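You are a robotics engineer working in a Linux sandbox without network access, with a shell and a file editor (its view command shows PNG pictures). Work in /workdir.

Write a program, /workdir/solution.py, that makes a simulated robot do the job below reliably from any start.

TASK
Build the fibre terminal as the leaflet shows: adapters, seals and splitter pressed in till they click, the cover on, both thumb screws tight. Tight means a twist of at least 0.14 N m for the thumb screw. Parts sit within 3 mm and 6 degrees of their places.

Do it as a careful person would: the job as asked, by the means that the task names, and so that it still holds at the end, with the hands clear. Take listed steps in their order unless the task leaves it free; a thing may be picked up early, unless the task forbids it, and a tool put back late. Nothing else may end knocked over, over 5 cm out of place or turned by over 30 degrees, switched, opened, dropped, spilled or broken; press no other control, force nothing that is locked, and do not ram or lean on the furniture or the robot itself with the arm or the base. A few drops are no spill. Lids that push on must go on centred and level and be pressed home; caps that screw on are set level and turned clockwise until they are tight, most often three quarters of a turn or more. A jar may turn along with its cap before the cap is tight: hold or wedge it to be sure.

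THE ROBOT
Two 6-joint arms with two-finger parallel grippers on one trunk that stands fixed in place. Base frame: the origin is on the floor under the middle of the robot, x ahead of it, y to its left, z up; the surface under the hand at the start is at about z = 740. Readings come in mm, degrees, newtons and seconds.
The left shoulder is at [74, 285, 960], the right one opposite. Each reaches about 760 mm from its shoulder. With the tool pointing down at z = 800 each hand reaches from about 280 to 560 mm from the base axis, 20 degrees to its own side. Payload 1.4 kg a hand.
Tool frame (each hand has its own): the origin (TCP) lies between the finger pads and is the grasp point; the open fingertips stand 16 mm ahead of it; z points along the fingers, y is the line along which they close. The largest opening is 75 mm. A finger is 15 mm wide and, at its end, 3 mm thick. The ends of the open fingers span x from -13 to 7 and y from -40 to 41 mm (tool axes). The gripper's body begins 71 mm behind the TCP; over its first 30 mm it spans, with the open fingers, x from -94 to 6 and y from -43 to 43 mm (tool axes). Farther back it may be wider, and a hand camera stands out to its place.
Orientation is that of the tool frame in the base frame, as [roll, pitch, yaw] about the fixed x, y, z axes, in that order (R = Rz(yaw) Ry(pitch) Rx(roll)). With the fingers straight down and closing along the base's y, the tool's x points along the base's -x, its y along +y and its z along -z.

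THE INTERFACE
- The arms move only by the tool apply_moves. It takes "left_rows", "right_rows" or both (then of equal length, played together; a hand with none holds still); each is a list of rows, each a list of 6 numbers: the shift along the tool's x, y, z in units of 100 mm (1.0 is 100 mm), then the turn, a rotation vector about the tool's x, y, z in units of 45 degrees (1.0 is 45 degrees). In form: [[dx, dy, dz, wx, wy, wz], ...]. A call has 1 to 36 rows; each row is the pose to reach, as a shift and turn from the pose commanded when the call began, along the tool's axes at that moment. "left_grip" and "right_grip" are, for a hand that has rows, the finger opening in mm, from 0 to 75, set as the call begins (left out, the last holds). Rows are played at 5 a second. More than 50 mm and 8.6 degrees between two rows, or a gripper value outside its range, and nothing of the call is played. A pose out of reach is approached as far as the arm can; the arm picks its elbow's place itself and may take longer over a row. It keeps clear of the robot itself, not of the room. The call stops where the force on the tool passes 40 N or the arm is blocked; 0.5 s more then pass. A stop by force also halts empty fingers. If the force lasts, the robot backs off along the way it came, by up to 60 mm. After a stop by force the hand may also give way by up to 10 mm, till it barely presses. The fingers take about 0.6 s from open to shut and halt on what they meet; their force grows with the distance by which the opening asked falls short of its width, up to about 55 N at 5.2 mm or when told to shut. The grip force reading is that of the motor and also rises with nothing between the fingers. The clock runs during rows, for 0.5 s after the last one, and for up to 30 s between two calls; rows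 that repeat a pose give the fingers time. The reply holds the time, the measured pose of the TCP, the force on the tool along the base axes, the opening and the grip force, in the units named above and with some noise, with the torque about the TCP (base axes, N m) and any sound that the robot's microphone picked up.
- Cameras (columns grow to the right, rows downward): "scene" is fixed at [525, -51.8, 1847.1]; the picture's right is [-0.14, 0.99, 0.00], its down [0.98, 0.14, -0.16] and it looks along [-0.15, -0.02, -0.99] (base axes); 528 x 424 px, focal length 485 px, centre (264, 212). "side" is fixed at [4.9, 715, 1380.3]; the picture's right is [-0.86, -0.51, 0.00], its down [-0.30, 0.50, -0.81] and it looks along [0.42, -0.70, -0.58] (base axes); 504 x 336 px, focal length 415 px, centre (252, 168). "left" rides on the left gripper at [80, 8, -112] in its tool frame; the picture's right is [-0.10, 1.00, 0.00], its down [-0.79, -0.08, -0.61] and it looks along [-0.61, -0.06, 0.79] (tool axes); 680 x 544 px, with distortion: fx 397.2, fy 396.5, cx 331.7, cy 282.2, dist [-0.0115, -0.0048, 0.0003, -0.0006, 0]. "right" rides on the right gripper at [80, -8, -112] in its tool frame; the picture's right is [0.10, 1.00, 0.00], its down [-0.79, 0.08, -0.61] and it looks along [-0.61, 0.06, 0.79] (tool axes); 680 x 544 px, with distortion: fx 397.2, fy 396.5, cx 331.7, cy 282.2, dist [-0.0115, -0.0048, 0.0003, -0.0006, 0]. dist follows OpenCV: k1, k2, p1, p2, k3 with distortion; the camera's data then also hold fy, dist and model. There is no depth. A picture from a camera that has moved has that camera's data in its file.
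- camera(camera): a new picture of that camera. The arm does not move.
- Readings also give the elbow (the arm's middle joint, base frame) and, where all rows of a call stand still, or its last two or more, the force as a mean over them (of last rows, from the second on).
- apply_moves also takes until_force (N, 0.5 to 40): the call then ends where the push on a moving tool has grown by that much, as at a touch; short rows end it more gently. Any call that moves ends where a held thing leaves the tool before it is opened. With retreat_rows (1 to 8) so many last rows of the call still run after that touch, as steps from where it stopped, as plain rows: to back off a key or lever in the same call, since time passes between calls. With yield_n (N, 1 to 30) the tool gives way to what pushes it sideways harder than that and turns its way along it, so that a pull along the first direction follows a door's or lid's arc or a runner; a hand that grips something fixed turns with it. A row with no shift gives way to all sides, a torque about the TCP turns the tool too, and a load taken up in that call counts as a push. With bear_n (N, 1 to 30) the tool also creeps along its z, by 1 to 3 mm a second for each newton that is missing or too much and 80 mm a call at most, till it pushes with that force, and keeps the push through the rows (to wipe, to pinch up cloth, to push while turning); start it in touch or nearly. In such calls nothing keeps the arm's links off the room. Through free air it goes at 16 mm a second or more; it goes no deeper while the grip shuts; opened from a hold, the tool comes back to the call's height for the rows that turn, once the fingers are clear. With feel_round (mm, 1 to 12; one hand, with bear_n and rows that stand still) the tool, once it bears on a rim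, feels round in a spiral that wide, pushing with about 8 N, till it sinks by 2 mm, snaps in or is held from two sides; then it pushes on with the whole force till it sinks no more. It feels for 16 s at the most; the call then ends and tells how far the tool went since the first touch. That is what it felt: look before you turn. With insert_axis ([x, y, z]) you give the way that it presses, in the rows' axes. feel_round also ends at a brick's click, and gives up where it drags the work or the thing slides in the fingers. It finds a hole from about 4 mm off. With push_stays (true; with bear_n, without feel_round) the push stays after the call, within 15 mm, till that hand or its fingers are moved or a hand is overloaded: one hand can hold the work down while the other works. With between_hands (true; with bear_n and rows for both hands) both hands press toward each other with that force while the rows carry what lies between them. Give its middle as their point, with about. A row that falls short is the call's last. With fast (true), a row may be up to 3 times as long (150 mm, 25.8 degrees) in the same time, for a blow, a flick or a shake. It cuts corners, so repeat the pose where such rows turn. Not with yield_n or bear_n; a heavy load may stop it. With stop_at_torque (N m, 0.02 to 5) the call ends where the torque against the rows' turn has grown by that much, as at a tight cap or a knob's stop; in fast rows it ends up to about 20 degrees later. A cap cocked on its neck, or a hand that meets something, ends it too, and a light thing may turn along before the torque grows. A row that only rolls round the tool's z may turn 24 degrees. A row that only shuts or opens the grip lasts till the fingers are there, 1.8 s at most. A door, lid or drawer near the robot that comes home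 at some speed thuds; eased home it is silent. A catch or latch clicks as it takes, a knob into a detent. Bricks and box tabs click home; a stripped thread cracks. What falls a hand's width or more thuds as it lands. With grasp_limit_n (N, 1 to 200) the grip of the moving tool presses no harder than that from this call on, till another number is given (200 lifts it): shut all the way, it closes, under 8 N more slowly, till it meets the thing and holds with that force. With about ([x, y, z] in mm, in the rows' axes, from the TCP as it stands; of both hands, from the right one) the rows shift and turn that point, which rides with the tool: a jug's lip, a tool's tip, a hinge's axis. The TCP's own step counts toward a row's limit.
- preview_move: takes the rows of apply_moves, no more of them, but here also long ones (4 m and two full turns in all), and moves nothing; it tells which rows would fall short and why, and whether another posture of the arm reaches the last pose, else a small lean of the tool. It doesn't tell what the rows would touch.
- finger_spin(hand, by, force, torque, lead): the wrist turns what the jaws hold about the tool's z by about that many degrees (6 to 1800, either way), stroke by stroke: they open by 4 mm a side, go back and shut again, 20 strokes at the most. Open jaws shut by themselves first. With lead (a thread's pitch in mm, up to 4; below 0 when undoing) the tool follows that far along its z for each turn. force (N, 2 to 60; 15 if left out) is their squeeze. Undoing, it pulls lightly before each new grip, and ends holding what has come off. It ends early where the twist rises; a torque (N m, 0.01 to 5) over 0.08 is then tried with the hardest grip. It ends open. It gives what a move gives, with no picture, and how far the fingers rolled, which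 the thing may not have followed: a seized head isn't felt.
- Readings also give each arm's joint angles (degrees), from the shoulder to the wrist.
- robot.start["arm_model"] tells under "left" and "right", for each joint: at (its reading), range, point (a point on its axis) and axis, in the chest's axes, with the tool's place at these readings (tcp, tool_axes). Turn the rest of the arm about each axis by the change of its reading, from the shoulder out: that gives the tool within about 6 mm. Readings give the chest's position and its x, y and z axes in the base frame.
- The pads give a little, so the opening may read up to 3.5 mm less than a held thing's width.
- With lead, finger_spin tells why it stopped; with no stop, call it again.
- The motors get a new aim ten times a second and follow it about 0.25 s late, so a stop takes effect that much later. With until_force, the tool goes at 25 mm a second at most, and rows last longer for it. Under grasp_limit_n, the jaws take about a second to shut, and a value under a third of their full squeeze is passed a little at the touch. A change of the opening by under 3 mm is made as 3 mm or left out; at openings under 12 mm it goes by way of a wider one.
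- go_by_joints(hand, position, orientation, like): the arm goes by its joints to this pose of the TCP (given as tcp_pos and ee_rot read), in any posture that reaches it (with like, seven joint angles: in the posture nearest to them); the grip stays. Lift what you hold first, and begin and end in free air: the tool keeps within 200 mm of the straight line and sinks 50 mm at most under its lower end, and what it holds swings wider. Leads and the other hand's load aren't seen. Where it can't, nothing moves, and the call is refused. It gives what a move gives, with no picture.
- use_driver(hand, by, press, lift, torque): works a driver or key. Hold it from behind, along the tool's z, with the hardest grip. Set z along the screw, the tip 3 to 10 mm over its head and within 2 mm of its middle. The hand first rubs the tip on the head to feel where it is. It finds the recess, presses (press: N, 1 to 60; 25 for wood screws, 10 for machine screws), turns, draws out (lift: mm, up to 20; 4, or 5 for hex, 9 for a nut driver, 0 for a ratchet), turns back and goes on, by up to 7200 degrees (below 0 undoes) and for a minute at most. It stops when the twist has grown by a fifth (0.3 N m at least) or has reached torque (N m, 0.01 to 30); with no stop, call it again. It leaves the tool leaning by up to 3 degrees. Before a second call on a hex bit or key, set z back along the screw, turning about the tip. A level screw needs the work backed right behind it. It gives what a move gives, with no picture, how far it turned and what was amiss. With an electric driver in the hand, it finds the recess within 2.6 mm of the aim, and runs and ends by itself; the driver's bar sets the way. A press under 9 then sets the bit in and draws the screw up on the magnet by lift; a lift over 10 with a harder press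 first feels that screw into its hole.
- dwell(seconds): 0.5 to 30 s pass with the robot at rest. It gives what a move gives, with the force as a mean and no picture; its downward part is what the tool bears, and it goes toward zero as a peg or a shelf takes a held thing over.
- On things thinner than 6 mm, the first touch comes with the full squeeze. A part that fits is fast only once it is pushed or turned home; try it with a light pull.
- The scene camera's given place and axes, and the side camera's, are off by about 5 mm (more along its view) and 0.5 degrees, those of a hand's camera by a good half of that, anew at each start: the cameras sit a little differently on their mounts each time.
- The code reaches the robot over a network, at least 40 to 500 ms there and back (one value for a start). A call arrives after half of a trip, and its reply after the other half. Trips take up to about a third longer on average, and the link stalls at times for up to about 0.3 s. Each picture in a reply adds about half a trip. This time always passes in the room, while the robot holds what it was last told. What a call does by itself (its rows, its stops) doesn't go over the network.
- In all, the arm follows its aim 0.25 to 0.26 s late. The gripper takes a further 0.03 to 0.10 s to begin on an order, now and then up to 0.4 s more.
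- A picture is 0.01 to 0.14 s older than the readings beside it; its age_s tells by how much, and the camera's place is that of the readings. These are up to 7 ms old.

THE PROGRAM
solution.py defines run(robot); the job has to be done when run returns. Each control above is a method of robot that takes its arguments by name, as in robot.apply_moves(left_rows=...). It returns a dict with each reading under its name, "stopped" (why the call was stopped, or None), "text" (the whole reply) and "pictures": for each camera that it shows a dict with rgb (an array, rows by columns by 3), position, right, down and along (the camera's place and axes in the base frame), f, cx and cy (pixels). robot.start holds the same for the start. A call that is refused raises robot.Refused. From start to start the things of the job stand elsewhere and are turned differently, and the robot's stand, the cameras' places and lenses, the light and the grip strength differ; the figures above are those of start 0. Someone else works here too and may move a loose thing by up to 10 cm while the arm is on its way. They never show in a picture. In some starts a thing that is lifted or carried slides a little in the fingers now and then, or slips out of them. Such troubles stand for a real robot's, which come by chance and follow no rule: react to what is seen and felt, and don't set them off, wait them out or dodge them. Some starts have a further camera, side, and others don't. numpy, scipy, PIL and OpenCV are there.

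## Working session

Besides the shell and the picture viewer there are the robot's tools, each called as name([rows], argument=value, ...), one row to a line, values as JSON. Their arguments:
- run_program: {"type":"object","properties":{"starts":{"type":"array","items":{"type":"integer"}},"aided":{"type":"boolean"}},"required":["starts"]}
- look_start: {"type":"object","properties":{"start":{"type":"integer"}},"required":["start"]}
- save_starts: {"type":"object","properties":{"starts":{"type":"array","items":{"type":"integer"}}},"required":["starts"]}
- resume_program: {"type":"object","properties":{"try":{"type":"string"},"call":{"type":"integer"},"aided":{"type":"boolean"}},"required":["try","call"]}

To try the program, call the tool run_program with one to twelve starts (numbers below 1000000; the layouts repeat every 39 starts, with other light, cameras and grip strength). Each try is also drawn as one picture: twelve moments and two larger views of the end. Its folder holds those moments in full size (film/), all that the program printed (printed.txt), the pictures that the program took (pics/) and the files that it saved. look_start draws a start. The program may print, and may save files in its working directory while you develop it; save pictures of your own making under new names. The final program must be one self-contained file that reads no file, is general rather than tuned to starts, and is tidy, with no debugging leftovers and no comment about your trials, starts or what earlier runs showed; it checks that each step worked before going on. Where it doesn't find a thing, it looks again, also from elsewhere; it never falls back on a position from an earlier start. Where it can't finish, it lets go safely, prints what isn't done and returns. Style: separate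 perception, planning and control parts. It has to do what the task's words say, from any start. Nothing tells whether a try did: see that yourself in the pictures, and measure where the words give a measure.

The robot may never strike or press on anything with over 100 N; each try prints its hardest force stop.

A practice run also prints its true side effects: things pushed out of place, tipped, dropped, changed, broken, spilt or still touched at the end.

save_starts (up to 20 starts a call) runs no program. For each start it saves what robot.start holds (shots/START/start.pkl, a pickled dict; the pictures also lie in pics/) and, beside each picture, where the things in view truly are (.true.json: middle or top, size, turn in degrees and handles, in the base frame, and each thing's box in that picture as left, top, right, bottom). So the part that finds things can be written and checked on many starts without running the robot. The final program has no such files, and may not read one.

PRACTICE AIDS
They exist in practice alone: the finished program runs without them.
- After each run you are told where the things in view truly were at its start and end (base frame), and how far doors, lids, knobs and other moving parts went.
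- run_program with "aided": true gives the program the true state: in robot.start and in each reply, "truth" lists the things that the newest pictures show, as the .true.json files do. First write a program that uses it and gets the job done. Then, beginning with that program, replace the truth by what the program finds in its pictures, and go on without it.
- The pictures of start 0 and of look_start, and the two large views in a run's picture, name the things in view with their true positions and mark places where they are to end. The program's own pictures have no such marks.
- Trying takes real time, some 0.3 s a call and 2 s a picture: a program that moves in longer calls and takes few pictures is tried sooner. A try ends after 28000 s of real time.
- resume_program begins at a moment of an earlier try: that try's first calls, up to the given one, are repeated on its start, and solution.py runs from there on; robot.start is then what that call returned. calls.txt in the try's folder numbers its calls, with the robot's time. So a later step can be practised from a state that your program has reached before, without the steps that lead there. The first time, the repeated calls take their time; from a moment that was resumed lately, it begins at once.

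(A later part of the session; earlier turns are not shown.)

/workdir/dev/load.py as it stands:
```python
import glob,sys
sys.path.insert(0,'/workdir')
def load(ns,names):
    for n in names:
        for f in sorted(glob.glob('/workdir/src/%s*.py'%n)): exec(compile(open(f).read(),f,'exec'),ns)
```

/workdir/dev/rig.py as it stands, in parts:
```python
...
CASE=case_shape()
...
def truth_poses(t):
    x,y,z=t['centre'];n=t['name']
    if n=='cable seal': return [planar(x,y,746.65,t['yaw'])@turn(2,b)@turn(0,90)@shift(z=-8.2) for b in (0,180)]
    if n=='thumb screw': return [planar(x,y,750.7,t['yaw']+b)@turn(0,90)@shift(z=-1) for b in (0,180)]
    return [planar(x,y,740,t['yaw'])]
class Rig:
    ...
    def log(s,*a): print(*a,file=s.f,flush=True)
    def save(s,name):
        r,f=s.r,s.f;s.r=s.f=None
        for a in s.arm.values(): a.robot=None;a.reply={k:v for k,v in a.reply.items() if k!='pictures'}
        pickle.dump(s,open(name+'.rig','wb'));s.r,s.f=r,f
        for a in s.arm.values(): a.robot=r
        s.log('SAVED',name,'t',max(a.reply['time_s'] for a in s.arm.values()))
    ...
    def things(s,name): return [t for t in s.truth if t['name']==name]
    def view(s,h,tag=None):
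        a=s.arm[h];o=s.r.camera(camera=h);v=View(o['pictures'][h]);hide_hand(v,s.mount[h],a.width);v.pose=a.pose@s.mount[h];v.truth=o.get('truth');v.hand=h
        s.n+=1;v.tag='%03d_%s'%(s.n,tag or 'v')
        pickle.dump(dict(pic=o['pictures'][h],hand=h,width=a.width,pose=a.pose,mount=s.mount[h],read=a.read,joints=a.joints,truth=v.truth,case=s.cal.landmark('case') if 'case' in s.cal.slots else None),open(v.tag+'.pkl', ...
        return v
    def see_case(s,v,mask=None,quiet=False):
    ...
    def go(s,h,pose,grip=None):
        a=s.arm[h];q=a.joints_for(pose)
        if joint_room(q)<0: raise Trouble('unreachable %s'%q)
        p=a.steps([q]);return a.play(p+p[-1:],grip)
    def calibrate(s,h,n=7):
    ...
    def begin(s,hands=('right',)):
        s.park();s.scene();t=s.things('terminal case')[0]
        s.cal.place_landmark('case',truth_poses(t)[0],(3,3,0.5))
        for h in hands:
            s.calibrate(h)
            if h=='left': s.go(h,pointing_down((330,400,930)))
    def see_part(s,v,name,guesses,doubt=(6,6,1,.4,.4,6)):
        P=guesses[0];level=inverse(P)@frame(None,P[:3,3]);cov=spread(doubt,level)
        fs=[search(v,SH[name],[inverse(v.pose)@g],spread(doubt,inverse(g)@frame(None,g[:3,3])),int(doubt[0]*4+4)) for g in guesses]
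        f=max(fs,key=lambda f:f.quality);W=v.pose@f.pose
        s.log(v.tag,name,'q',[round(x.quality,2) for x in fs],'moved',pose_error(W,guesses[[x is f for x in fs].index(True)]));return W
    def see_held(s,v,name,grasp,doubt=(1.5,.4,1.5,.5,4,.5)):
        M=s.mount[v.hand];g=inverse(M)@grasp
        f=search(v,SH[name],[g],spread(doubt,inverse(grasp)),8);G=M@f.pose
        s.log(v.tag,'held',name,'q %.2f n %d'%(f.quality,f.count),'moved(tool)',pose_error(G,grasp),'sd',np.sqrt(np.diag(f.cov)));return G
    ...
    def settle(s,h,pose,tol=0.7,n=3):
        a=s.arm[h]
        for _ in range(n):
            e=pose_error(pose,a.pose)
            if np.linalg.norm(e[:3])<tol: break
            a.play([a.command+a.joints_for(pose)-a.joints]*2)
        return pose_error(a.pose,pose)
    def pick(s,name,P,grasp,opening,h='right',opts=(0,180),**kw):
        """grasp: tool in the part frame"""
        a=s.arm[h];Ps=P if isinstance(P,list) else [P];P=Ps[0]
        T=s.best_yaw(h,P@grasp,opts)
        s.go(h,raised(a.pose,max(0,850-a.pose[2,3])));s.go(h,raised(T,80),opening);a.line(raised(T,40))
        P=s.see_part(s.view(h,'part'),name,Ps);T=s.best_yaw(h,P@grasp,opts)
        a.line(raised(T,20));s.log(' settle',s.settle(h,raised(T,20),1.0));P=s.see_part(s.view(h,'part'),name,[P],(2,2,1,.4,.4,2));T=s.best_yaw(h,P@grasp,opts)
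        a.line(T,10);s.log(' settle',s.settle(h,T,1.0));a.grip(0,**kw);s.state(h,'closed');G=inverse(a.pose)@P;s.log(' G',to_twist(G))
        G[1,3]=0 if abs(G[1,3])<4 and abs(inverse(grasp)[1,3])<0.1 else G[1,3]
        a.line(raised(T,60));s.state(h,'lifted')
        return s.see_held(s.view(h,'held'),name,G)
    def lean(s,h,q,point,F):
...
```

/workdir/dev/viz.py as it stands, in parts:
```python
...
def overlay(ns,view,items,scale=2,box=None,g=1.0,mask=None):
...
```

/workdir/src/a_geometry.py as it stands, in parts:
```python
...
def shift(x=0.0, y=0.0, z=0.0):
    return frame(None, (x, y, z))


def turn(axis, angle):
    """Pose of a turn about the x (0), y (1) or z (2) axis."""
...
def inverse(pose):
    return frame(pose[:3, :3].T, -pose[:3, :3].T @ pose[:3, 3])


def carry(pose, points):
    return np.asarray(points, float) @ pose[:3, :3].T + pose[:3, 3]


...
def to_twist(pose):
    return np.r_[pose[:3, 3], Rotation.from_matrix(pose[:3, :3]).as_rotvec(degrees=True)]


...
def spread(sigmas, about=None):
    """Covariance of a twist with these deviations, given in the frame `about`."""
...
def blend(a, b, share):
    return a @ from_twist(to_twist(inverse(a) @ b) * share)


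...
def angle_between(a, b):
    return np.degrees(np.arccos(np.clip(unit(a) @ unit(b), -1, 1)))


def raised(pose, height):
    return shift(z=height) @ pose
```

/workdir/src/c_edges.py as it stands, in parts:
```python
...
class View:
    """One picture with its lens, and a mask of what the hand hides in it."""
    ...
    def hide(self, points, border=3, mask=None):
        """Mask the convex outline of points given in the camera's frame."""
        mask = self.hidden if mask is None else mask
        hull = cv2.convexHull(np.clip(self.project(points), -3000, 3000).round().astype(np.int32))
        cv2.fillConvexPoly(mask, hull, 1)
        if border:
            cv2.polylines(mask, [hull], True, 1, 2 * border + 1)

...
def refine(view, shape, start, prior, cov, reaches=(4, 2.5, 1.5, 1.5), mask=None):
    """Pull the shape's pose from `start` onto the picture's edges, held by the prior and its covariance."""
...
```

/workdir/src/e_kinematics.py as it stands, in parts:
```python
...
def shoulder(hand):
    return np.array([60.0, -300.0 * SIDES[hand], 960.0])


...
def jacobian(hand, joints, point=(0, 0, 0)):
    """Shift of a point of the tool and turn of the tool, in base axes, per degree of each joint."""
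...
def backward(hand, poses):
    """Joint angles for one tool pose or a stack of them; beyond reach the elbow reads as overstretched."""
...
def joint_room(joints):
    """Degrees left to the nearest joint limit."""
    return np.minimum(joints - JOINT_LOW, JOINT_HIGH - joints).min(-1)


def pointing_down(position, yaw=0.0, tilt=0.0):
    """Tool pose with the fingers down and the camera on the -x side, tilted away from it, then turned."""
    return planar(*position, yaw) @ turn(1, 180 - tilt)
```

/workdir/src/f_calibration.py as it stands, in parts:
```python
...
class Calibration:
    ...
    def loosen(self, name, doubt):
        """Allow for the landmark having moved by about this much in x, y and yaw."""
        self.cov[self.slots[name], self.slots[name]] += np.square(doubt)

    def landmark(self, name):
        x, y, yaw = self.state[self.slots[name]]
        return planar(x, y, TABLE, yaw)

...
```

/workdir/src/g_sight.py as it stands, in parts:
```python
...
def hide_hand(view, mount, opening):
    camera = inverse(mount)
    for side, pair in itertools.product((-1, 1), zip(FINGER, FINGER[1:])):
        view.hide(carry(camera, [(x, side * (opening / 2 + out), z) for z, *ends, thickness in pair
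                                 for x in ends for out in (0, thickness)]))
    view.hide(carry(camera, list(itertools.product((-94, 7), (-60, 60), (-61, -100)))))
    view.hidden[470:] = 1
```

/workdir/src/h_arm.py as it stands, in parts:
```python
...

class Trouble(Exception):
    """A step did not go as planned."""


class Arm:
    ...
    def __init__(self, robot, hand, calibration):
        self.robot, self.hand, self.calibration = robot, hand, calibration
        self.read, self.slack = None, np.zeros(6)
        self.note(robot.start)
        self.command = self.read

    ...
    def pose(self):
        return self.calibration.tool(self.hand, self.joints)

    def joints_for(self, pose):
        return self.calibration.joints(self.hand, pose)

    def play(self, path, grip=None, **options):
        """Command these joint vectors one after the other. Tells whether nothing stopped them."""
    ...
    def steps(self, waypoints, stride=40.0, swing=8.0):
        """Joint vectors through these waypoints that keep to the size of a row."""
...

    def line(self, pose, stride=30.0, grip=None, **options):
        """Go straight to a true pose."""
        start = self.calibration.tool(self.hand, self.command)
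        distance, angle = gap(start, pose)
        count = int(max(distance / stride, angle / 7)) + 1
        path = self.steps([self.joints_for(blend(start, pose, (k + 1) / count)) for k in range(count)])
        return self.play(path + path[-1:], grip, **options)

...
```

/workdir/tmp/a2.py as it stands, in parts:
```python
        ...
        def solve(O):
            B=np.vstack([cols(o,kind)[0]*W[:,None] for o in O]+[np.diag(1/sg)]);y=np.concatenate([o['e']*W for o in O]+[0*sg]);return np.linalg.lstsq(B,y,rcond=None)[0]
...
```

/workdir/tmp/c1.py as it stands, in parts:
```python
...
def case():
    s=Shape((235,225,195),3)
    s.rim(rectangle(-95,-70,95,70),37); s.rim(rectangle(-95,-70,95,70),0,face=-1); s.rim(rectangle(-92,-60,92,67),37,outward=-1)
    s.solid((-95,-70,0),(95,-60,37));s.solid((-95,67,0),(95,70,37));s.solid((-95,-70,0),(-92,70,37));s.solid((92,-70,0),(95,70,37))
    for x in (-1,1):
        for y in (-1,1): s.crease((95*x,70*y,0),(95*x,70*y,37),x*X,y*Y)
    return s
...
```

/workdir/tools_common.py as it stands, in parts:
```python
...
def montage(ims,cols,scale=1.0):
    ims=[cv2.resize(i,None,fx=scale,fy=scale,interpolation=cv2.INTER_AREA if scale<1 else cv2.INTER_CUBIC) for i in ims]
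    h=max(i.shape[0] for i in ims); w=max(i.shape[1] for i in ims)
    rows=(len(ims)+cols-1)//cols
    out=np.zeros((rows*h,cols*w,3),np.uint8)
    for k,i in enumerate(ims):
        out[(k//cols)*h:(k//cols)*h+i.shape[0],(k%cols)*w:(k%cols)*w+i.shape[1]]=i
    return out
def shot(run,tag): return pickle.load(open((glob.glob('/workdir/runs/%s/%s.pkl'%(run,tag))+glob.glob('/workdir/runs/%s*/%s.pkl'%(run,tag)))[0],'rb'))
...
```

View /workdir/tmp/a.png

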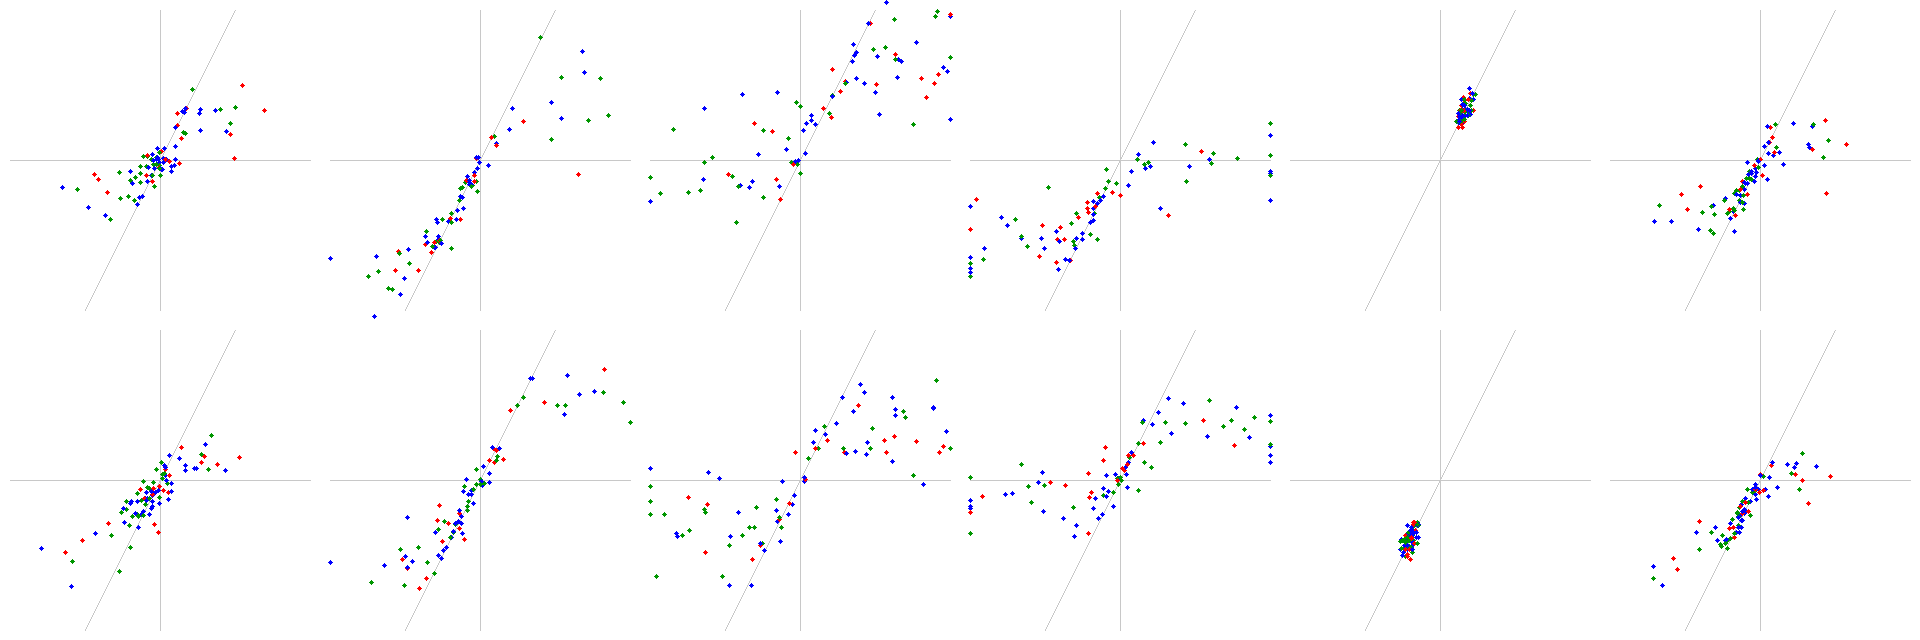

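```bash
cd /workdir
python - <<'EOF'
import re
s=open('/workdir/src/h_arm.py').read()
a=s.index('    def line(self')
s=s[:a]+'''    def follow(self, goals, grip=None, free=True, **options):
        """Lead the joints through these angles, allowing for their friction; a joint that is to stay is left alone."""
        commands, command, expected = [], self.command, self.joints
        for goal in goals:
            moves = np.abs(goal - expected) > 0.04
            command = np.where(moves, goal + self.droop + TRAIL * np.sign(goal - expected), command)
            expected = np.where(moves, goal, expected)
            commands.append(command)
        moved = command != self.command
        done = self.play(self.steps(commands) + [command], grip, **options)
        if done and free:
            self.droop += 0.4 * moved * np.clip(expected - self.joints, -0.5, 0.5)
        return done

    def line(self, pose, stride=30.0, grip=None, free=True):
        """Go straight to a true pose."""
        start = self.pose
        distance, angle = gap(start, pose)
        count = int(max(distance / stride, angle / 7)) + 1
        return self.follow([self.joints_for(blend(start, pose, (k + 1) / count)) for k in range(count)], grip, free)

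    def aim(self, point, target, tolerance):
        """Set the wrist so that a dip of the shoulder alone brings a point of the tool onto the target's origin.

        The tolerance holds along the target's x and y. Returns the miss that is left.
        """
        for attempt in itertools.count():
            slopes = target[:3, :3].T @ jacobian(self.hand, self.joints, point)[:3]
            offset = carry(inverse(target) @ self.pose, point)
            landing = np.eye(3)[:2] - np.outer(slopes[:2, 1] / slopes[2, 1], Z)
            miss, levers = landing @ offset, landing @ slopes[:, 3:5]
            if np.all(np.abs(miss) < tolerance) or attempt == 12:
                return miss
            change = np.linalg.solve(levers, -miss)
            for joint in np.argsort(np.abs(change)):
                scaled = levers[:, 1 - joint] / tolerance
                alone = -scaled @ (miss / tolerance) / (scaled @ scaled)
                if np.all(np.abs(miss + alone * levers[:, 1 - joint]) < 0.7 * np.array(tolerance)):
                    change[joint], change[1 - joint] = 0, alone
                    break
            self.follow([self.joints + np.r_[0, 0, 0, change, 0]])
            self.tries = attempt + 1

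    def dip(self, point, depth):
        """Lower a point of the tool by the shoulder alone: unlike a move of several joints, that keeps to its arc."""
        change = np.eye(6)[1] * -depth / jacobian(self.hand, self.joints, point)[2, 1]
        return self.follow([self.joints + share * change for share in (0.33, 0.67, 1)], free=False)

    def press(self, pose, point, force):
        """Aim at a true pose, and beyond it by as much as makes a point of the tool push down with this force."""
        joints = self.joints_for(pose)
        torque = -force * np.degrees(jacobian(self.hand, joints, point)[2]) / 1000
        path = self.steps([joints + self.droop + np.degrees(torque / JOINT_STIFFNESS)], stride=6)
        return self.play(path + path[-1:])

    def grip(self, opening, **options):
        return self.play([self.command] * 5, opening, **options)
'''
s=s.replace("self.read, self.slack = None, np.zeros(6)","self.read, self.slack, self.droop = None, np.zeros(6), np.zeros(6)")
s=s.replace('class Trouble','TRAIL = np.array([0.16, 0.38, 0.25, 0.16, 0.2, 0.18]) + BACKLASH  # degrees by which a moving joint stops short\n\n\nclass Trouble',1).replace('====\n\n\nTRAIL','====\n\nTRAIL')
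open('/workdir/src/h_arm.py','w').write(s)
s=open('/workdir/dev/rig.py').read()
s=s.replace("p=a.steps([q]);return a.play(p+p[-1:],grip)","return a.follow([q],grip)")
s=s.replace("a.play([a.command+a.joints_for(pose)-a.joints]*2)","a.follow([a.joints_for(pose)])")
s=s.replace("return s.see_held(s.view(h,'held'),name,G)","return s.see_held(s.view(h,'held'),name,G,(1.5,.4,.5,.5,2,.5))")
s+='''    def look_over(s,h,G,box,tag='hover',doubt=(.5,.5,.3)):
        v=s.view(h,tag);m=v.hidden.copy();v.hide(carry(inverse(s.mount[h])@G,list(itertools.product(*box))),3,m)
        s.cal.loosen('case',doubt);s.see_case(v,m);return v
'''
open('/workdir/dev/rig.py','w').write(s)
EOF
cat > solution.py <<'EOF'
import sys; sys.path.insert(0,'/workdir/dev')
from rig import *
def run(robot):
    g=Rig(robot);g.begin();h='right';a=g.arm[h];N='flanged adapter';box=((-11,11),(-14,14),(0,9.3))
    ts=sorted(g.things(N),key=lambda t:np.linalg.norm(np.array(t['centre'])-shoulder(h)))[:3]
    for t,slot in zip(ts,(18,54,-18)):
        P=truth_poses(t)[0]
        gr=max((pointing_down((0,0,17.5),o,tl) for o in (0,180) for tl in (0,10,20,30)),key=lambda x:min(joint_room(backward(h,raised(P@x,80))),15)-0.01*angle_between(x[:3,2],-Z))
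        G=g.pick(N,P,gr,42,opts=(0,))
        mouth=lambda:max((g.cal.landmark('case')@shift(slot,-65,37)@turn(2,o) for o in (0,180)),key=lambda T:joint_room(backward(h,T@inverse(G))))
        sd=np.sign(G[0,0]);th=15;tipl=np.array([sd*10.8,0,0]);pt=carry(G,tipl)
        def tool(x,y,z,th): return mouth()@shift(sd*x,y,z)@turn(1,sd*th)@shift(-sd*10.8)@inverse(G)
        def tip(): return carry(inverse(mouth())@a.pose,pt)*[sd,1,1]
        g.go(h,tool(9,0,45,th));a.line(tool(9,0,10,th),12);g.look_over(h,G,box,doubt=(3,3,2))
        for k in range(8):
            a.line(tool(9,0,3,th),8);g.look_over(h,G,box);a.tries=0
            miss=a.aim(pt,mouth()@shift(sd*8.8),(1.0,0.15));R=[tip()];a.dip(pt,R[0][2]+5);R.append(tip());g.log('TAP',k,a.tries,miss,*R)
            if R[-1][2]<-2.2: break
            a.line(raised(a.pose,8),8)
        else: return
        y=R[-1][1]
        a.follow([a.joints_for(tool(9+2.3*u,y,-4.5-u,th*(1-max(0,1.4*u-0.4)))) for u in np.linspace(0,1,7)[1:]],free=False);g.log('upright',tip())
        x=tip()[0]
        for F in (0,3,6,9,12,16,20,25):
            a.press(tool(x,y,-10,0),G[:3,3],F);g.log('press',F,tip(),a.force,a.reply.get('heard'))
            if 'heard' in a.reply and F>3: break
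        a.press(tool(x,y,-10,0),G[:3,3],0);g.log('rest',tip());a.grip(36);a.line(raised(a.pose,40),10);v=g.view(h,'after');g.cal.loosen('case',(3,3,2));g.see_case(v)
        W=g.see_part(v,N,[g.cal.landmark('case')@shift(slot,-65,27)],(.3,.3,2,3,1,1));g.log('SEAT',to_twist(inverse(g.cal.landmark('case'))@W))
    g.save('adapters')
EOF
python -c "import solution"
```

```text
(no output)
```

run_program(starts=[14,1])

```text
start 14: the program crashed; ended at 4 s after 3 calls; force stops 0; side effects: none; picture: runs/018_start14/film.png
truly, at the start (base frame, mm): terminal case middle [448.0, -94.0, 758.0], turned -90.0 degrees; slack spool middle [311.0, -305.0, 749.0], turned 93.0 degrees; desiccant capsule middle [417.0, -360.0, 749.0], turned 127.0 degrees; splice deck middle [322.0, 117.0, 746.0], turned 99.0 degrees; terminal cover middle [477.0, 144.0, 757.0], turned -4.0 degrees; flanged adapter middle [561.0, -203.0, 745.0], turned -124.0 degrees; flanged adapter middle [493.0, -322.0, 745.0], turned -128.0 degrees; flanged adapter middle [505.0, -226.0, 745.0], turned -82.0 degrees; flanged adapter middle [636.0, -418.0, 745.0], turned -66.0 degrees; cable seal middle [387.0, -489.0, 746.0], turned -10.0 degrees; cable seal middle [324.0, -352.0, 746.0], turned 179.0 degrees; splitter cassette middle [393.0, -249.0, 748.0], turned 168.0 degrees; thumb screw middle [566.0, -20.0, 750.0], turned -87.0 degrees; thumb screw middle [240.0, -214.0, 750.0], turned 145.0 degrees; screw holder middle [280.0, -90.0, 749.0], turned -90.0 degrees
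truly, at the end (base frame, mm): terminal case middle [448.0, -94.0, 758.0], turned -90.0 degrees; slack spool middle [311.0, -305.0, 749.0], turned 93.0 degrees; desiccant capsule middle [417.0, -360.0, 749.0], turned 127.0 degrees; splice deck middle [322.0, 117.0, 746.0], turned 99.0 degrees; terminal cover middle [477.0, 144.0, 757.0], turned -4.0 degrees; flanged adapter middle [561.0, -203.0, 745.0], turned -124.0 degrees; flanged adapter middle [493.0, -322.0, 745.0], turned -128.0 degrees; flanged adapter middle [505.0, -226.0, 745.0], turned -82.0 degrees; flanged adapter middle [636.0, -418.0, 745.0], turned -66.0 degrees; cable seal middle [387.0, -489.0, 746.0], turned -10.0 degrees; cable seal middle [324.0, -352.0, 746.0], turned 179.0 degrees; splitter cassette middle [393.0, -249.0, 748.0], turned 168.0 degrees; thumb screw middle [566.0, -20.0, 750.0], turned -87.0 degrees; thumb screw middle [240.0, -214.0, 750.0], turned 145.0 degrees; screw holder middle [280.0, -90.0, 749.0], turned -90.0 degrees
Traceback (most recent call last):
  File "solution.py", line 4, in run
    g=Rig(robot);g.begin();h='right';a=g.arm[h];N='flanged adapter';box=((-11,11),(-14,14),(0,9.3))
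                 ~~~~~~~^^
  File "/workdir/dev/rig.py", line 75, in begin
    s.park();s.scene();t=s.things('terminal case')[0]
                         ~~~~~~~~^^^^^^^^^^^^^^^^^
  File "/workdir/dev/rig.py", line 36, in things
    def things(s,name): return [t for t in s.truth if t['name']==name]
                                           ^^^^^^^
TypeError: 'NoneType' object is not iterable

start 1: the program crashed; ended at 4 s after 3 calls; force stops 0; side effects: none; picture: runs/018_start1/film.png
truly, at the start (base frame, mm): terminal case middle [454.0, -74.0, 758.0], turned -88.0 degrees; slack spool middle [399.0, -366.0, 749.0], turned 135.0 degrees; desiccant capsule middle [323.0, -431.0, 749.0], turned -50.0 degrees; splice deck middle [362.0, 172.0, 746.0], turned 43.0 degrees; terminal cover middle [549.0, 207.0, 757.0], turned -102.0 degrees; flanged adapter middle [440.0, -283.0, 745.0], turned 54.0 degrees; flanged adapter middle [504.0, -331.0, 745.0], turned -126.0 degrees; flanged adapter middle [606.0, -321.0, 745.0], turned -39.0 degrees; flanged adapter middle [522.0, -402.0, 745.0], turned 74.0 degrees; cable seal middle [387.0, -203.0, 746.0], turned -16.0 degrees; cable seal middle [344.0, -156.0, 746.0], turned 16.0 degrees; splitter cassette middle [583.0, -228.0, 748.0], turned 61.0 degrees; thumb screw middle [362.0, -271.0, 750.0], turned -122.0 degrees; thumb screw middle [618.0, -134.0, 750.0], turned 90.0 degrees; screw holder middle [330.0, -40.0, 749.0], turned -90.0 degrees
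truly, at the end (base frame, mm): terminal case middle [454.0, -74.0, 758.0], turned -88.0 degrees; slack spool middle [399.0, -366.0, 749.0], turned 135.0 degrees; desiccant capsule middle [323.0, -431.0, 749.0], turned -50.0 degrees; splice deck middle [362.0, 172.0, 746.0], turned 43.0 degrees; terminal cover middle [549.0, 207.0, 757.0], turned -102.0 degrees; flanged adapter middle [440.0, -283.0, 745.0], turned 54.0 degrees; flanged adapter middle [504.0, -331.0, 745.0], turned -126.0 degrees; flanged adapter middle [606.0, -321.0, 745.0], turned -39.0 degrees; flanged adapter middle [522.0, -402.0, 745.0], turned 74.0 degrees; cable seal middle [387.0, -203.0, 746.0], turned -16.0 degrees; cable seal middle [344.0, -156.0, 746.0], turned 16.0 degrees; splitter cassette middle [583.0, -228.0, 748.0], turned 61.0 degrees; thumb screw middle [362.0, -271.0, 750.0], turned -122.0 degrees; thumb screw middle [618.0, -134.0, 750.0], turned 90.0 degrees; screw holder middle [330.0, -40.0, 749.0], turned -90.0 degrees
Traceback (most recent call last):
  File "solution.py", line 4, in run
    g=Rig(robot);g.begin();h='right';a=g.arm[h];N='flanged adapter';box=((-11,11),(-14,14),(0,9.3))
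                 ~~~~~~~^^
  File "/workdir/dev/rig.py", line 75, in begin
    s.park();s.scene();t=s.things('terminal case')[0]
                         ~~~~~~~~^^^^^^^^^^^^^^^^^
  File "/workdir/dev/rig.py", line 36, in things
    def things(s,name): return [t for t in s.truth if t['name']==name]
                                           ^^^^^^^
TypeError: 'NoneType' object is not iterable
```

run_program(starts=[14,1], aided=true)

```text
start 14: the program ran to its end; ended at 197 s after 130 calls; force stops 0; side effects: none; picture: runs/019_start14/film.png
truly, at the start (base frame, mm): terminal case middle [448.0, -94.0, 758.0], turned -90.0 degrees; slack spool middle [311.0, -305.0, 749.0], turned 93.0 degrees; desiccant capsule middle [417.0, -360.0, 749.0], turned 127.0 degrees; splice deck middle [322.0, 117.0, 746.0], turned 99.0 degrees; terminal cover middle [477.0, 144.0, 757.0], turned -4.0 degrees; flanged adapter middle [561.0, -203.0, 745.0], turned -124.0 degrees; flanged adapter middle [493.0, -322.0, 745.0], turned -128.0 degrees; flanged adapter middle [505.0, -226.0, 745.0], turned -82.0 degrees; flanged adapter middle [636.0, -418.0, 745.0], turned -66.0 degrees; cable seal middle [387.0, -489.0, 746.0], turned -10.0 degrees; cable seal middle [324.0, -352.0, 746.0], turned 179.0 degrees; splitter cassette middle [393.0, -249.0, 748.0], turned 168.0 degrees; thumb screw middle [566.0, -20.0, 750.0], turned -87.0 degrees; thumb screw middle [240.0, -214.0, 750.0], turned 145.0 degrees; screw holder middle [280.0, -90.0, 749.0], turned -90.0 degrees
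truly, at the end (base frame, mm): terminal case middle [448.0, -93.0, 758.0], turned -90.0 degrees; slack spool middle [311.0, -305.0, 749.0], turned 93.0 degrees; desiccant capsule middle [417.0, -360.0, 749.0], turned 127.0 degrees; splice deck middle [322.0, 117.0, 746.0], turned 99.0 degrees; terminal cover middle [477.0, 144.0, 757.0], turned -4.0 degrees; flanged adapter middle [383.0, -74.0, 778.0], turned -89.0 degrees; flanged adapter middle [383.0, -110.0, 772.0], turned -90.0 degrees; flanged adapter middle [383.0, -146.0, 772.0], turned 90.0 degrees; flanged adapter middle [636.0, -418.0, 745.0], turned -66.0 degrees; cable seal middle [387.0, -489.0, 746.0], turned -10.0 degrees; cable seal middle [324.0, -352.0, 746.0], turned 179.0 degrees; splitter cassette middle [393.0, -249.0, 748.0], turned 168.0 degrees; thumb screw middle [566.0, -20.0, 750.0], turned -87.0 degrees; thumb screw middle [240.0, -214.0, 750.0], turned 145.0 degrees; screw holder middle [280.0, -90.0, 749.0], turned -90.0 degrees; leaflet middle [733.0, -72.0, 873.0], turned -100.0 degrees

start 1: the program ran to its end; ended at 206 s after 133 calls; force stops 0; side effects: none; picture: runs/019_start1/film.png
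truly, at the start (base frame, mm): terminal case middle [454.0, -74.0, 758.0], turned -88.0 degrees; slack spool middle [399.0, -366.0, 749.0], turned 135.0 degrees; desiccant capsule middle [323.0, -431.0, 749.0], turned -50.0 degrees; splice deck middle [362.0, 172.0, 746.0], turned 43.0 degrees; terminal cover middle [549.0, 207.0, 757.0], turned -102.0 degrees; flanged adapter middle [440.0, -283.0, 745.0], turned 54.0 degrees; flanged adapter middle [504.0, -331.0, 745.0], turned -126.0 degrees; flanged adapter middle [606.0, -321.0, 745.0], turned -39.0 degrees; flanged adapter middle [522.0, -402.0, 745.0], turned 74.0 degrees; cable seal middle [387.0, -203.0, 746.0], turned -16.0 degrees; cable seal middle [344.0, -156.0, 746.0], turned 16.0 degrees; splitter cassette middle [583.0, -228.0, 748.0], turned 61.0 degrees; thumb screw middle [362.0, -271.0, 750.0], turned -122.0 degrees; thumb screw middle [618.0, -134.0, 750.0], turned 90.0 degrees; screw holder middle [330.0, -40.0, 749.0], turned -90.0 degrees
truly, at the end (base frame, mm): terminal case middle [454.0, -73.0, 758.0], turned -88.0 degrees; slack spool middle [399.0, -366.0, 749.0], turned 135.0 degrees; desiccant capsule middle [323.0, -431.0, 749.0], turned -50.0 degrees; splice deck middle [362.0, 172.0, 746.0], turned 43.0 degrees; terminal cover middle [549.0, 207.0, 757.0], turned -102.0 degrees; flanged adapter middle [390.0, -92.0, 772.0], turned 91.0 degrees; flanged adapter middle [391.0, -128.0, 772.0], turned -89.0 degrees; flanged adapter middle [606.0, -321.0, 745.0], turned -39.0 degrees; flanged adapter middle [389.0, -56.0, 772.0], turned 92.0 degrees; cable seal middle [387.0, -203.0, 746.0], turned -16.0 degrees; cable seal middle [344.0, -156.0, 746.0], turned 16.0 degrees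; splitter cassette middle [583.0, -228.0, 748.0], turned 61.0 degrees; thumb screw middle [362.0, -271.0, 750.0], turned -122.0 degrees; thumb screw middle [618.0, -134.0, 750.0], turned 90.0 degrees; screw holder middle [330.0, -40.0, 749.0], turned -90.0 degrees; leaflet middle [769.0, -37.0, 873.0], turned -86.0 degrees
```

```bash
cd /workdir; grep -hE '^(TAP|upright|press|rest|SEAT)|LOST|held' runs/019_start14/log.txt runs/019_start1/log.txt | cut -c1-150
```

```text
010_held held flanged adapter q 0.83 n 97 moved(tool) [-0.16 -0.08  0.6  -0.12  0.27 -0.11] sd [0.27 0.1  0.41 0.43 0.7  0.31]
TAP 0 12 [-0.27  0.28] [8.21 0.85 1.25] [10.4  -0.96 -3.94]
upright [10.32  0.15 -3.02]
press 0 [10.39  0.18 -3.04] [-1.9 -1.3  2.9] None
press 3 [10.4  -0.05 -3.53] [-1.1 -0.6  5.3] None
press 6 [10.15 -0.15 -4.34] [0.2 0.8 8.7] None
press 9 [10.1  -0.36 -5.59] [-0.3  0.3 10.2] None
press 12 [10.08 -0.71 -6.59] [-3.4 -2.2 14. ] None
press 16 [ 10.21  -0.92 -10.91] [-1.6 -0.2 15.4] snap
rest [10.72  0.03 -9.94]
SEAT [ 17.88 -65.01  27.75  -0.04   0.18  -0.08]
016_held held flanged adapter q 0.86 n 97 moved(tool) [-0.67  0.08  0.28 -0.07  0.48 -0.3 ] sd [0.27 0.1  0.4  0.43 0.64 0.31]
TAP 0 2 [-0.28  0.06] [ 8.82 -0.52  1.15] [ 8.96 -0.03 -0.6 ]
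TAP 1 5 [0.25 0.04] [ 7.31 -2.71  5.7 ] [ 8.75  0.92 -3.83]
upright [ 9.41  0.18 -2.7 ]
press 0 [ 9.42  0.2  -2.89] [-2.5 -2.1  4. ] None
press 3 [ 9.33  0.28 -3.87] [-2.3 -0.3  6. ] None
press 6 [ 9.09  0.56 -4.49] [-1.  -1.7  8.2] None
press 9 [ 9.05  0.49 -5.9 ] [ 1.1  0.2 11.2] None
press 12 [ 8.95  1.08 -6.79] [ 0.2 -1.  13.2] None
press 16 [  8.74   1.01 -10.71] [-1.1 -0.6 14.8] snap
rest [ 9.52  0.19 -9.87]
SEAT [ 53.9  -64.95  27.87  -0.09   0.64   0.04]
023_held held flanged adapter q 0.77 n 102 moved(tool) [ 0.17 -0.1   0.61 -0.01  0.44 -0.15] sd [0.33 0.1  0.35 0.41 0.78 0.35]
TAP 0 2 [ 0.88 -0.  ] [9.45 0.38 0.89] [ 8.98 -0.35 -3.86]
upright [9.35 0.83 0.64]
press 0 [9.31 0.71 0.64] [-0.8  0.6  5.3] None
press 3 [9.37 0.25 0.18] [-3.2 -2.   6.8] None
press 6 [ 9.35  0.12 -0.02] [-0.4  0.1 10.6] None
press 9 [ 9.47 -0.07 -0.08] [-0.5 -1.4 12.6] None
press 12 [ 9.51 -0.18 -0.69] [ 1.1  0.1 16.7] None
press 16 [ 9.36 -0.44 -1.16] [ 0.1  0.1 18.9] None
press 20 [ 9.41 -0.91 -1.26] [-2.  -1.4 22.9] None
press 25 [10.94 -3.02 -4.01] [-1.7 -1.9 27.6] None
rest [8.87 0.03 0.17]
SEAT [-18.09 -65.15  32.04   0.55   0.21   0.84]
010_held held flanged adapter q 0.74 n 105 moved(tool) [-0.55 -0.08  0.49 -0.04 -0.2  -0.15] sd [0.28 0.12 0.44 0.44 0.81 0.35]
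TAP 0 4 [ 0.02 -0.04] [ 8.61 -0.33  0.69] [ 9.06  0.83 -3.88]
upright [10.2   0.09 -3.41]
press 0 [ 9.79 -0.33 -3.91] [-2.6 -1.8  3.5] None
press 3 [ 9.89 -0.13 -4.36] [-2.4 -2.5  4.3] None
press 6 [ 9.59  0.31 -5.23] [-0.6 -1.5  7.1] None
press 9 [ 9.72  0.59 -6.43] [-0.9 -1.4  9. ] None
press 12 [ 9.76  0.88 -7.34] [ 0.1  0.1 12. ] None
press 16 [  9.63   1.2  -12.1 ] [-0.3  0.6 13.9] snap
rest [ 10.36   0.25 -10.31]
SEAT [ 17.86 -65.12  27.38  -0.18  -0.31   0.02]
016_held held flanged adapter q 0.75 n 97 moved(tool) [ 1.   -0.06  0.58 -0.1   0.93 -0.05] sd [0.3  0.13 0.44 0.45 0.81 0.35]
TAP 0 8 [-0.15  0.1 ] [8.52 0.37 0.59] [ 8.79 -0.62 -4.61]
upright [ 9.56  0.35 -4.27]
press 0 [ 9.64  0.13 -4.43] [-3.  -1.5  2.3] None
press 3 [ 9.24  0.02 -5.06] [-2.3 -1.1  4.7] None
press 6 [ 8.87 -0.54 -5.87] [1.2 1.4 8.3] None
press 9 [ 8.66 -0.52 -6.8 ] [ 1.1  0.9 11.6] None
press 12 [ 8.85 -0.78 -8.25] [-1.  -1.  12.3] None
press 16 [  8.69  -1.26 -10.79] [ 1.3  0.4 13.8] snap
rest [  9.57  -0.6  -10.5 ]
SEAT [ 53.89 -65.14  28.03  -0.03   0.71  -0.25]
022_held held flanged adapter q 0.79 n 97 moved(tool) [-0.52  0.01  0.31 -0.15  0.4   0.04] sd [0.29 0.13 0.43 0.44 0.76 0.35]
TAP 0 6 [0.11 0.15] [ 8.52 -0.1   0.65] [ 9.09 -0.48 -1.3 ]
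TAP 1 1 [ 0.69 -0.11] [ 7.64 -0.77  1.77] [ 8.61  0.06 -4.17]
upright [ 9.52 -0.53 -3.53]
press 0 [ 9.51 -0.83 -3.77] [-1.7 -2.1  2.3] None
press 3 [ 9.46 -0.46 -5.3 ] [-1.1 -1.   3.9] None
press 6 [ 9.33 -0.05 -6.37] [-1.8 -1.5  6.6] None
press 9 [ 9.17  0.15 -7.35] [-4.2 -4.8  9.7] None
press 12 [ 9.24  0.53 -8.13] [-0.7 -1.5 11.7] None
press 16 [ 9.18  0.43 -9.43] [ 1.8  0.3 15.5] None
press 20 [  9.41   1.16 -13.69] [ 0.   0.3 19.2] snap
rest [  9.26  -0.38 -10.86]
SEAT [-18.07 -65.26  27.6    0.32  -0.36   0.1 ]
```

```bash
cd /workdir
grep -hE 'hover|after case|^rest|^upright' runs/019_start14/log.txt runs/019_start1/log.txt | cut -c1-150; cat > tmp/w1.py <<'EOF'
import sys; sys.path.insert(0,'/workdir/dev')
from rig import *
from viz import *
ims=[]
for run,tags in (('019_start14',('012_hover','025_hover','026_after')),):
    for t in tags:
        d=shot(run,t);v=View(d['pic']);hide_hand(v,d['mount'],d['width']);v.pose=d['pose']@d['mount']
        g=inverse(v.pose)@d['case'];f=refine(v,CASE,g,g,spread([10,10,10,3,3,3]),(6,4,2.5,1.5,1.5))
        ims.append(overlay(globals(),v,[(CASE,f.pose)],2,(180,40,500,400)))
cv2.imwrite('tmp/a.png',montage(ims,3))
EOF
python tmp/w1.py
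```

```text
011_hover case q 0.73 n 531 doubt 4.5 innov [-0.42 -0.59  0.49 -0.44  0.15 -0.08] case [448.42 -93.73 -89.95]
012_hover case q 0.70 n 516 doubt 0.9 innov [-0.14 -0.18  0.2  -0.18  0.08 -0.03] case [448.3  -93.89 -90.04]
upright [10.32  0.15 -3.02]
rest [10.72  0.03 -9.94]
013_after case q 0.77 n 553 doubt 4.4 innov [ 0.17  0.07  0.46 -0.03 -0.03 -0.01] case [448.26 -94.36 -90.1 ]
017_hover case q 0.73 n 585 doubt 4.4 innov [-0.28 -0.25 -0.27 -0.17  0.06 -0.02] case [448.58 -94.37 -90.16]
018_hover case q 0.72 n 570 doubt 0.9 innov [ 0.09 -0.14  0.26 -0.1  -0.07 -0.02] case [448.24 -93.89 -90.1 ]
019_hover case q 0.73 n 584 doubt 0.9 innov [-0.02 -0.07  0.33 -0.03  0.01  0.  ] case [448.59 -93.99 -90.07]
upright [ 9.41  0.18 -2.7 ]
rest [ 9.52  0.19 -9.87]
020_after case q 0.78 n 596 doubt 4.4 innov [0.26 0.01 0.59 0.03 0.09 0.01] case [448.62 -93.05 -90.28]
024_hover case q 0.67 n 342 doubt 4.4 innov [-0.12 -0.06 -0.52 -0.12 -0.06 -0.02] case [448.   -93.74 -90.29]
025_hover case q 0.66 n 381 doubt 0.9 innov [-0.07 -0.57 -0.34 -0.12  0.1  -0.05] case [447.25 -91.84 -90.02]
upright [9.35 0.83 0.64]
rest [8.87 0.03 0.17]
026_after case q 0.76 n 433 doubt 4.4 innov [ 0.28  0.22  0.82 -0.27 -0.02  0.02] case [448.1  -92.12 -90.25]
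011_hover case q 0.72 n 552 doubt 4.4 innov [-0.33 -0.57  0.55 -0.6   0.05 -0.09] case [453.63 -72.41 -88.04]
012_hover case q 0.70 n 538 doubt 0.9 innov [-0.05 -0.06  0.26 -0.14 -0.01 -0.01] case [453.71 -72.69 -88.06]
upright [10.2   0.09 -3.41]
rest [ 10.36   0.25 -10.31]
013_after case q 0.77 n 560 doubt 4.4 innov [ 0.31  0.14  0.94 -0.1  -0.06 -0.03] case [453.56 -72.95 -88.05]
017_hover case q 0.74 n 597 doubt 4.4 innov [-0.25 -0.29 -0.05 -0.17  0.1  -0.02] case [454.09 -72.61 -88.15]
018_hover case q 0.74 n 576 doubt 0.9 innov [ 0.   -0.21  0.29 -0.16 -0.02 -0.02] case [453.85 -72.43 -88.24]
upright [ 9.56  0.35 -4.27]
rest [  9.57  -0.6  -10.5 ]
019_after case q 0.79 n 600 doubt 4.4 innov [ 0.09 -0.05  0.21  0.01  0.1   0.01] case [453.84 -71.86 -88.34]
023_hover case q 0.68 n 454 doubt 4.4 innov [-0.09 -0.12 -0.07 -0.13  0.01 -0.01] case [453.07 -71.63 -88.35]
024_hover case q 0.68 n 454 doubt 0.9 innov [ 0.03 -0.09  0.03 -0.1  -0.04 -0.02] case [452.78 -71.26 -88.24]
025_hover case q 0.66 n 458 doubt 0.9 innov [ 0.07  0.02  0.5  -0.03  0.05  0.04] case [452.83 -71.8  -88.35]
upright [ 9.52 -0.53 -3.53]
rest [  9.26  -0.38 -10.86]
026_after case q 0.79 n 511 doubt 4.4 innov [-0.01  0.05  0.11 -0.11 -0.01 -0.01] case [453.25 -71.98 -88.37]
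```

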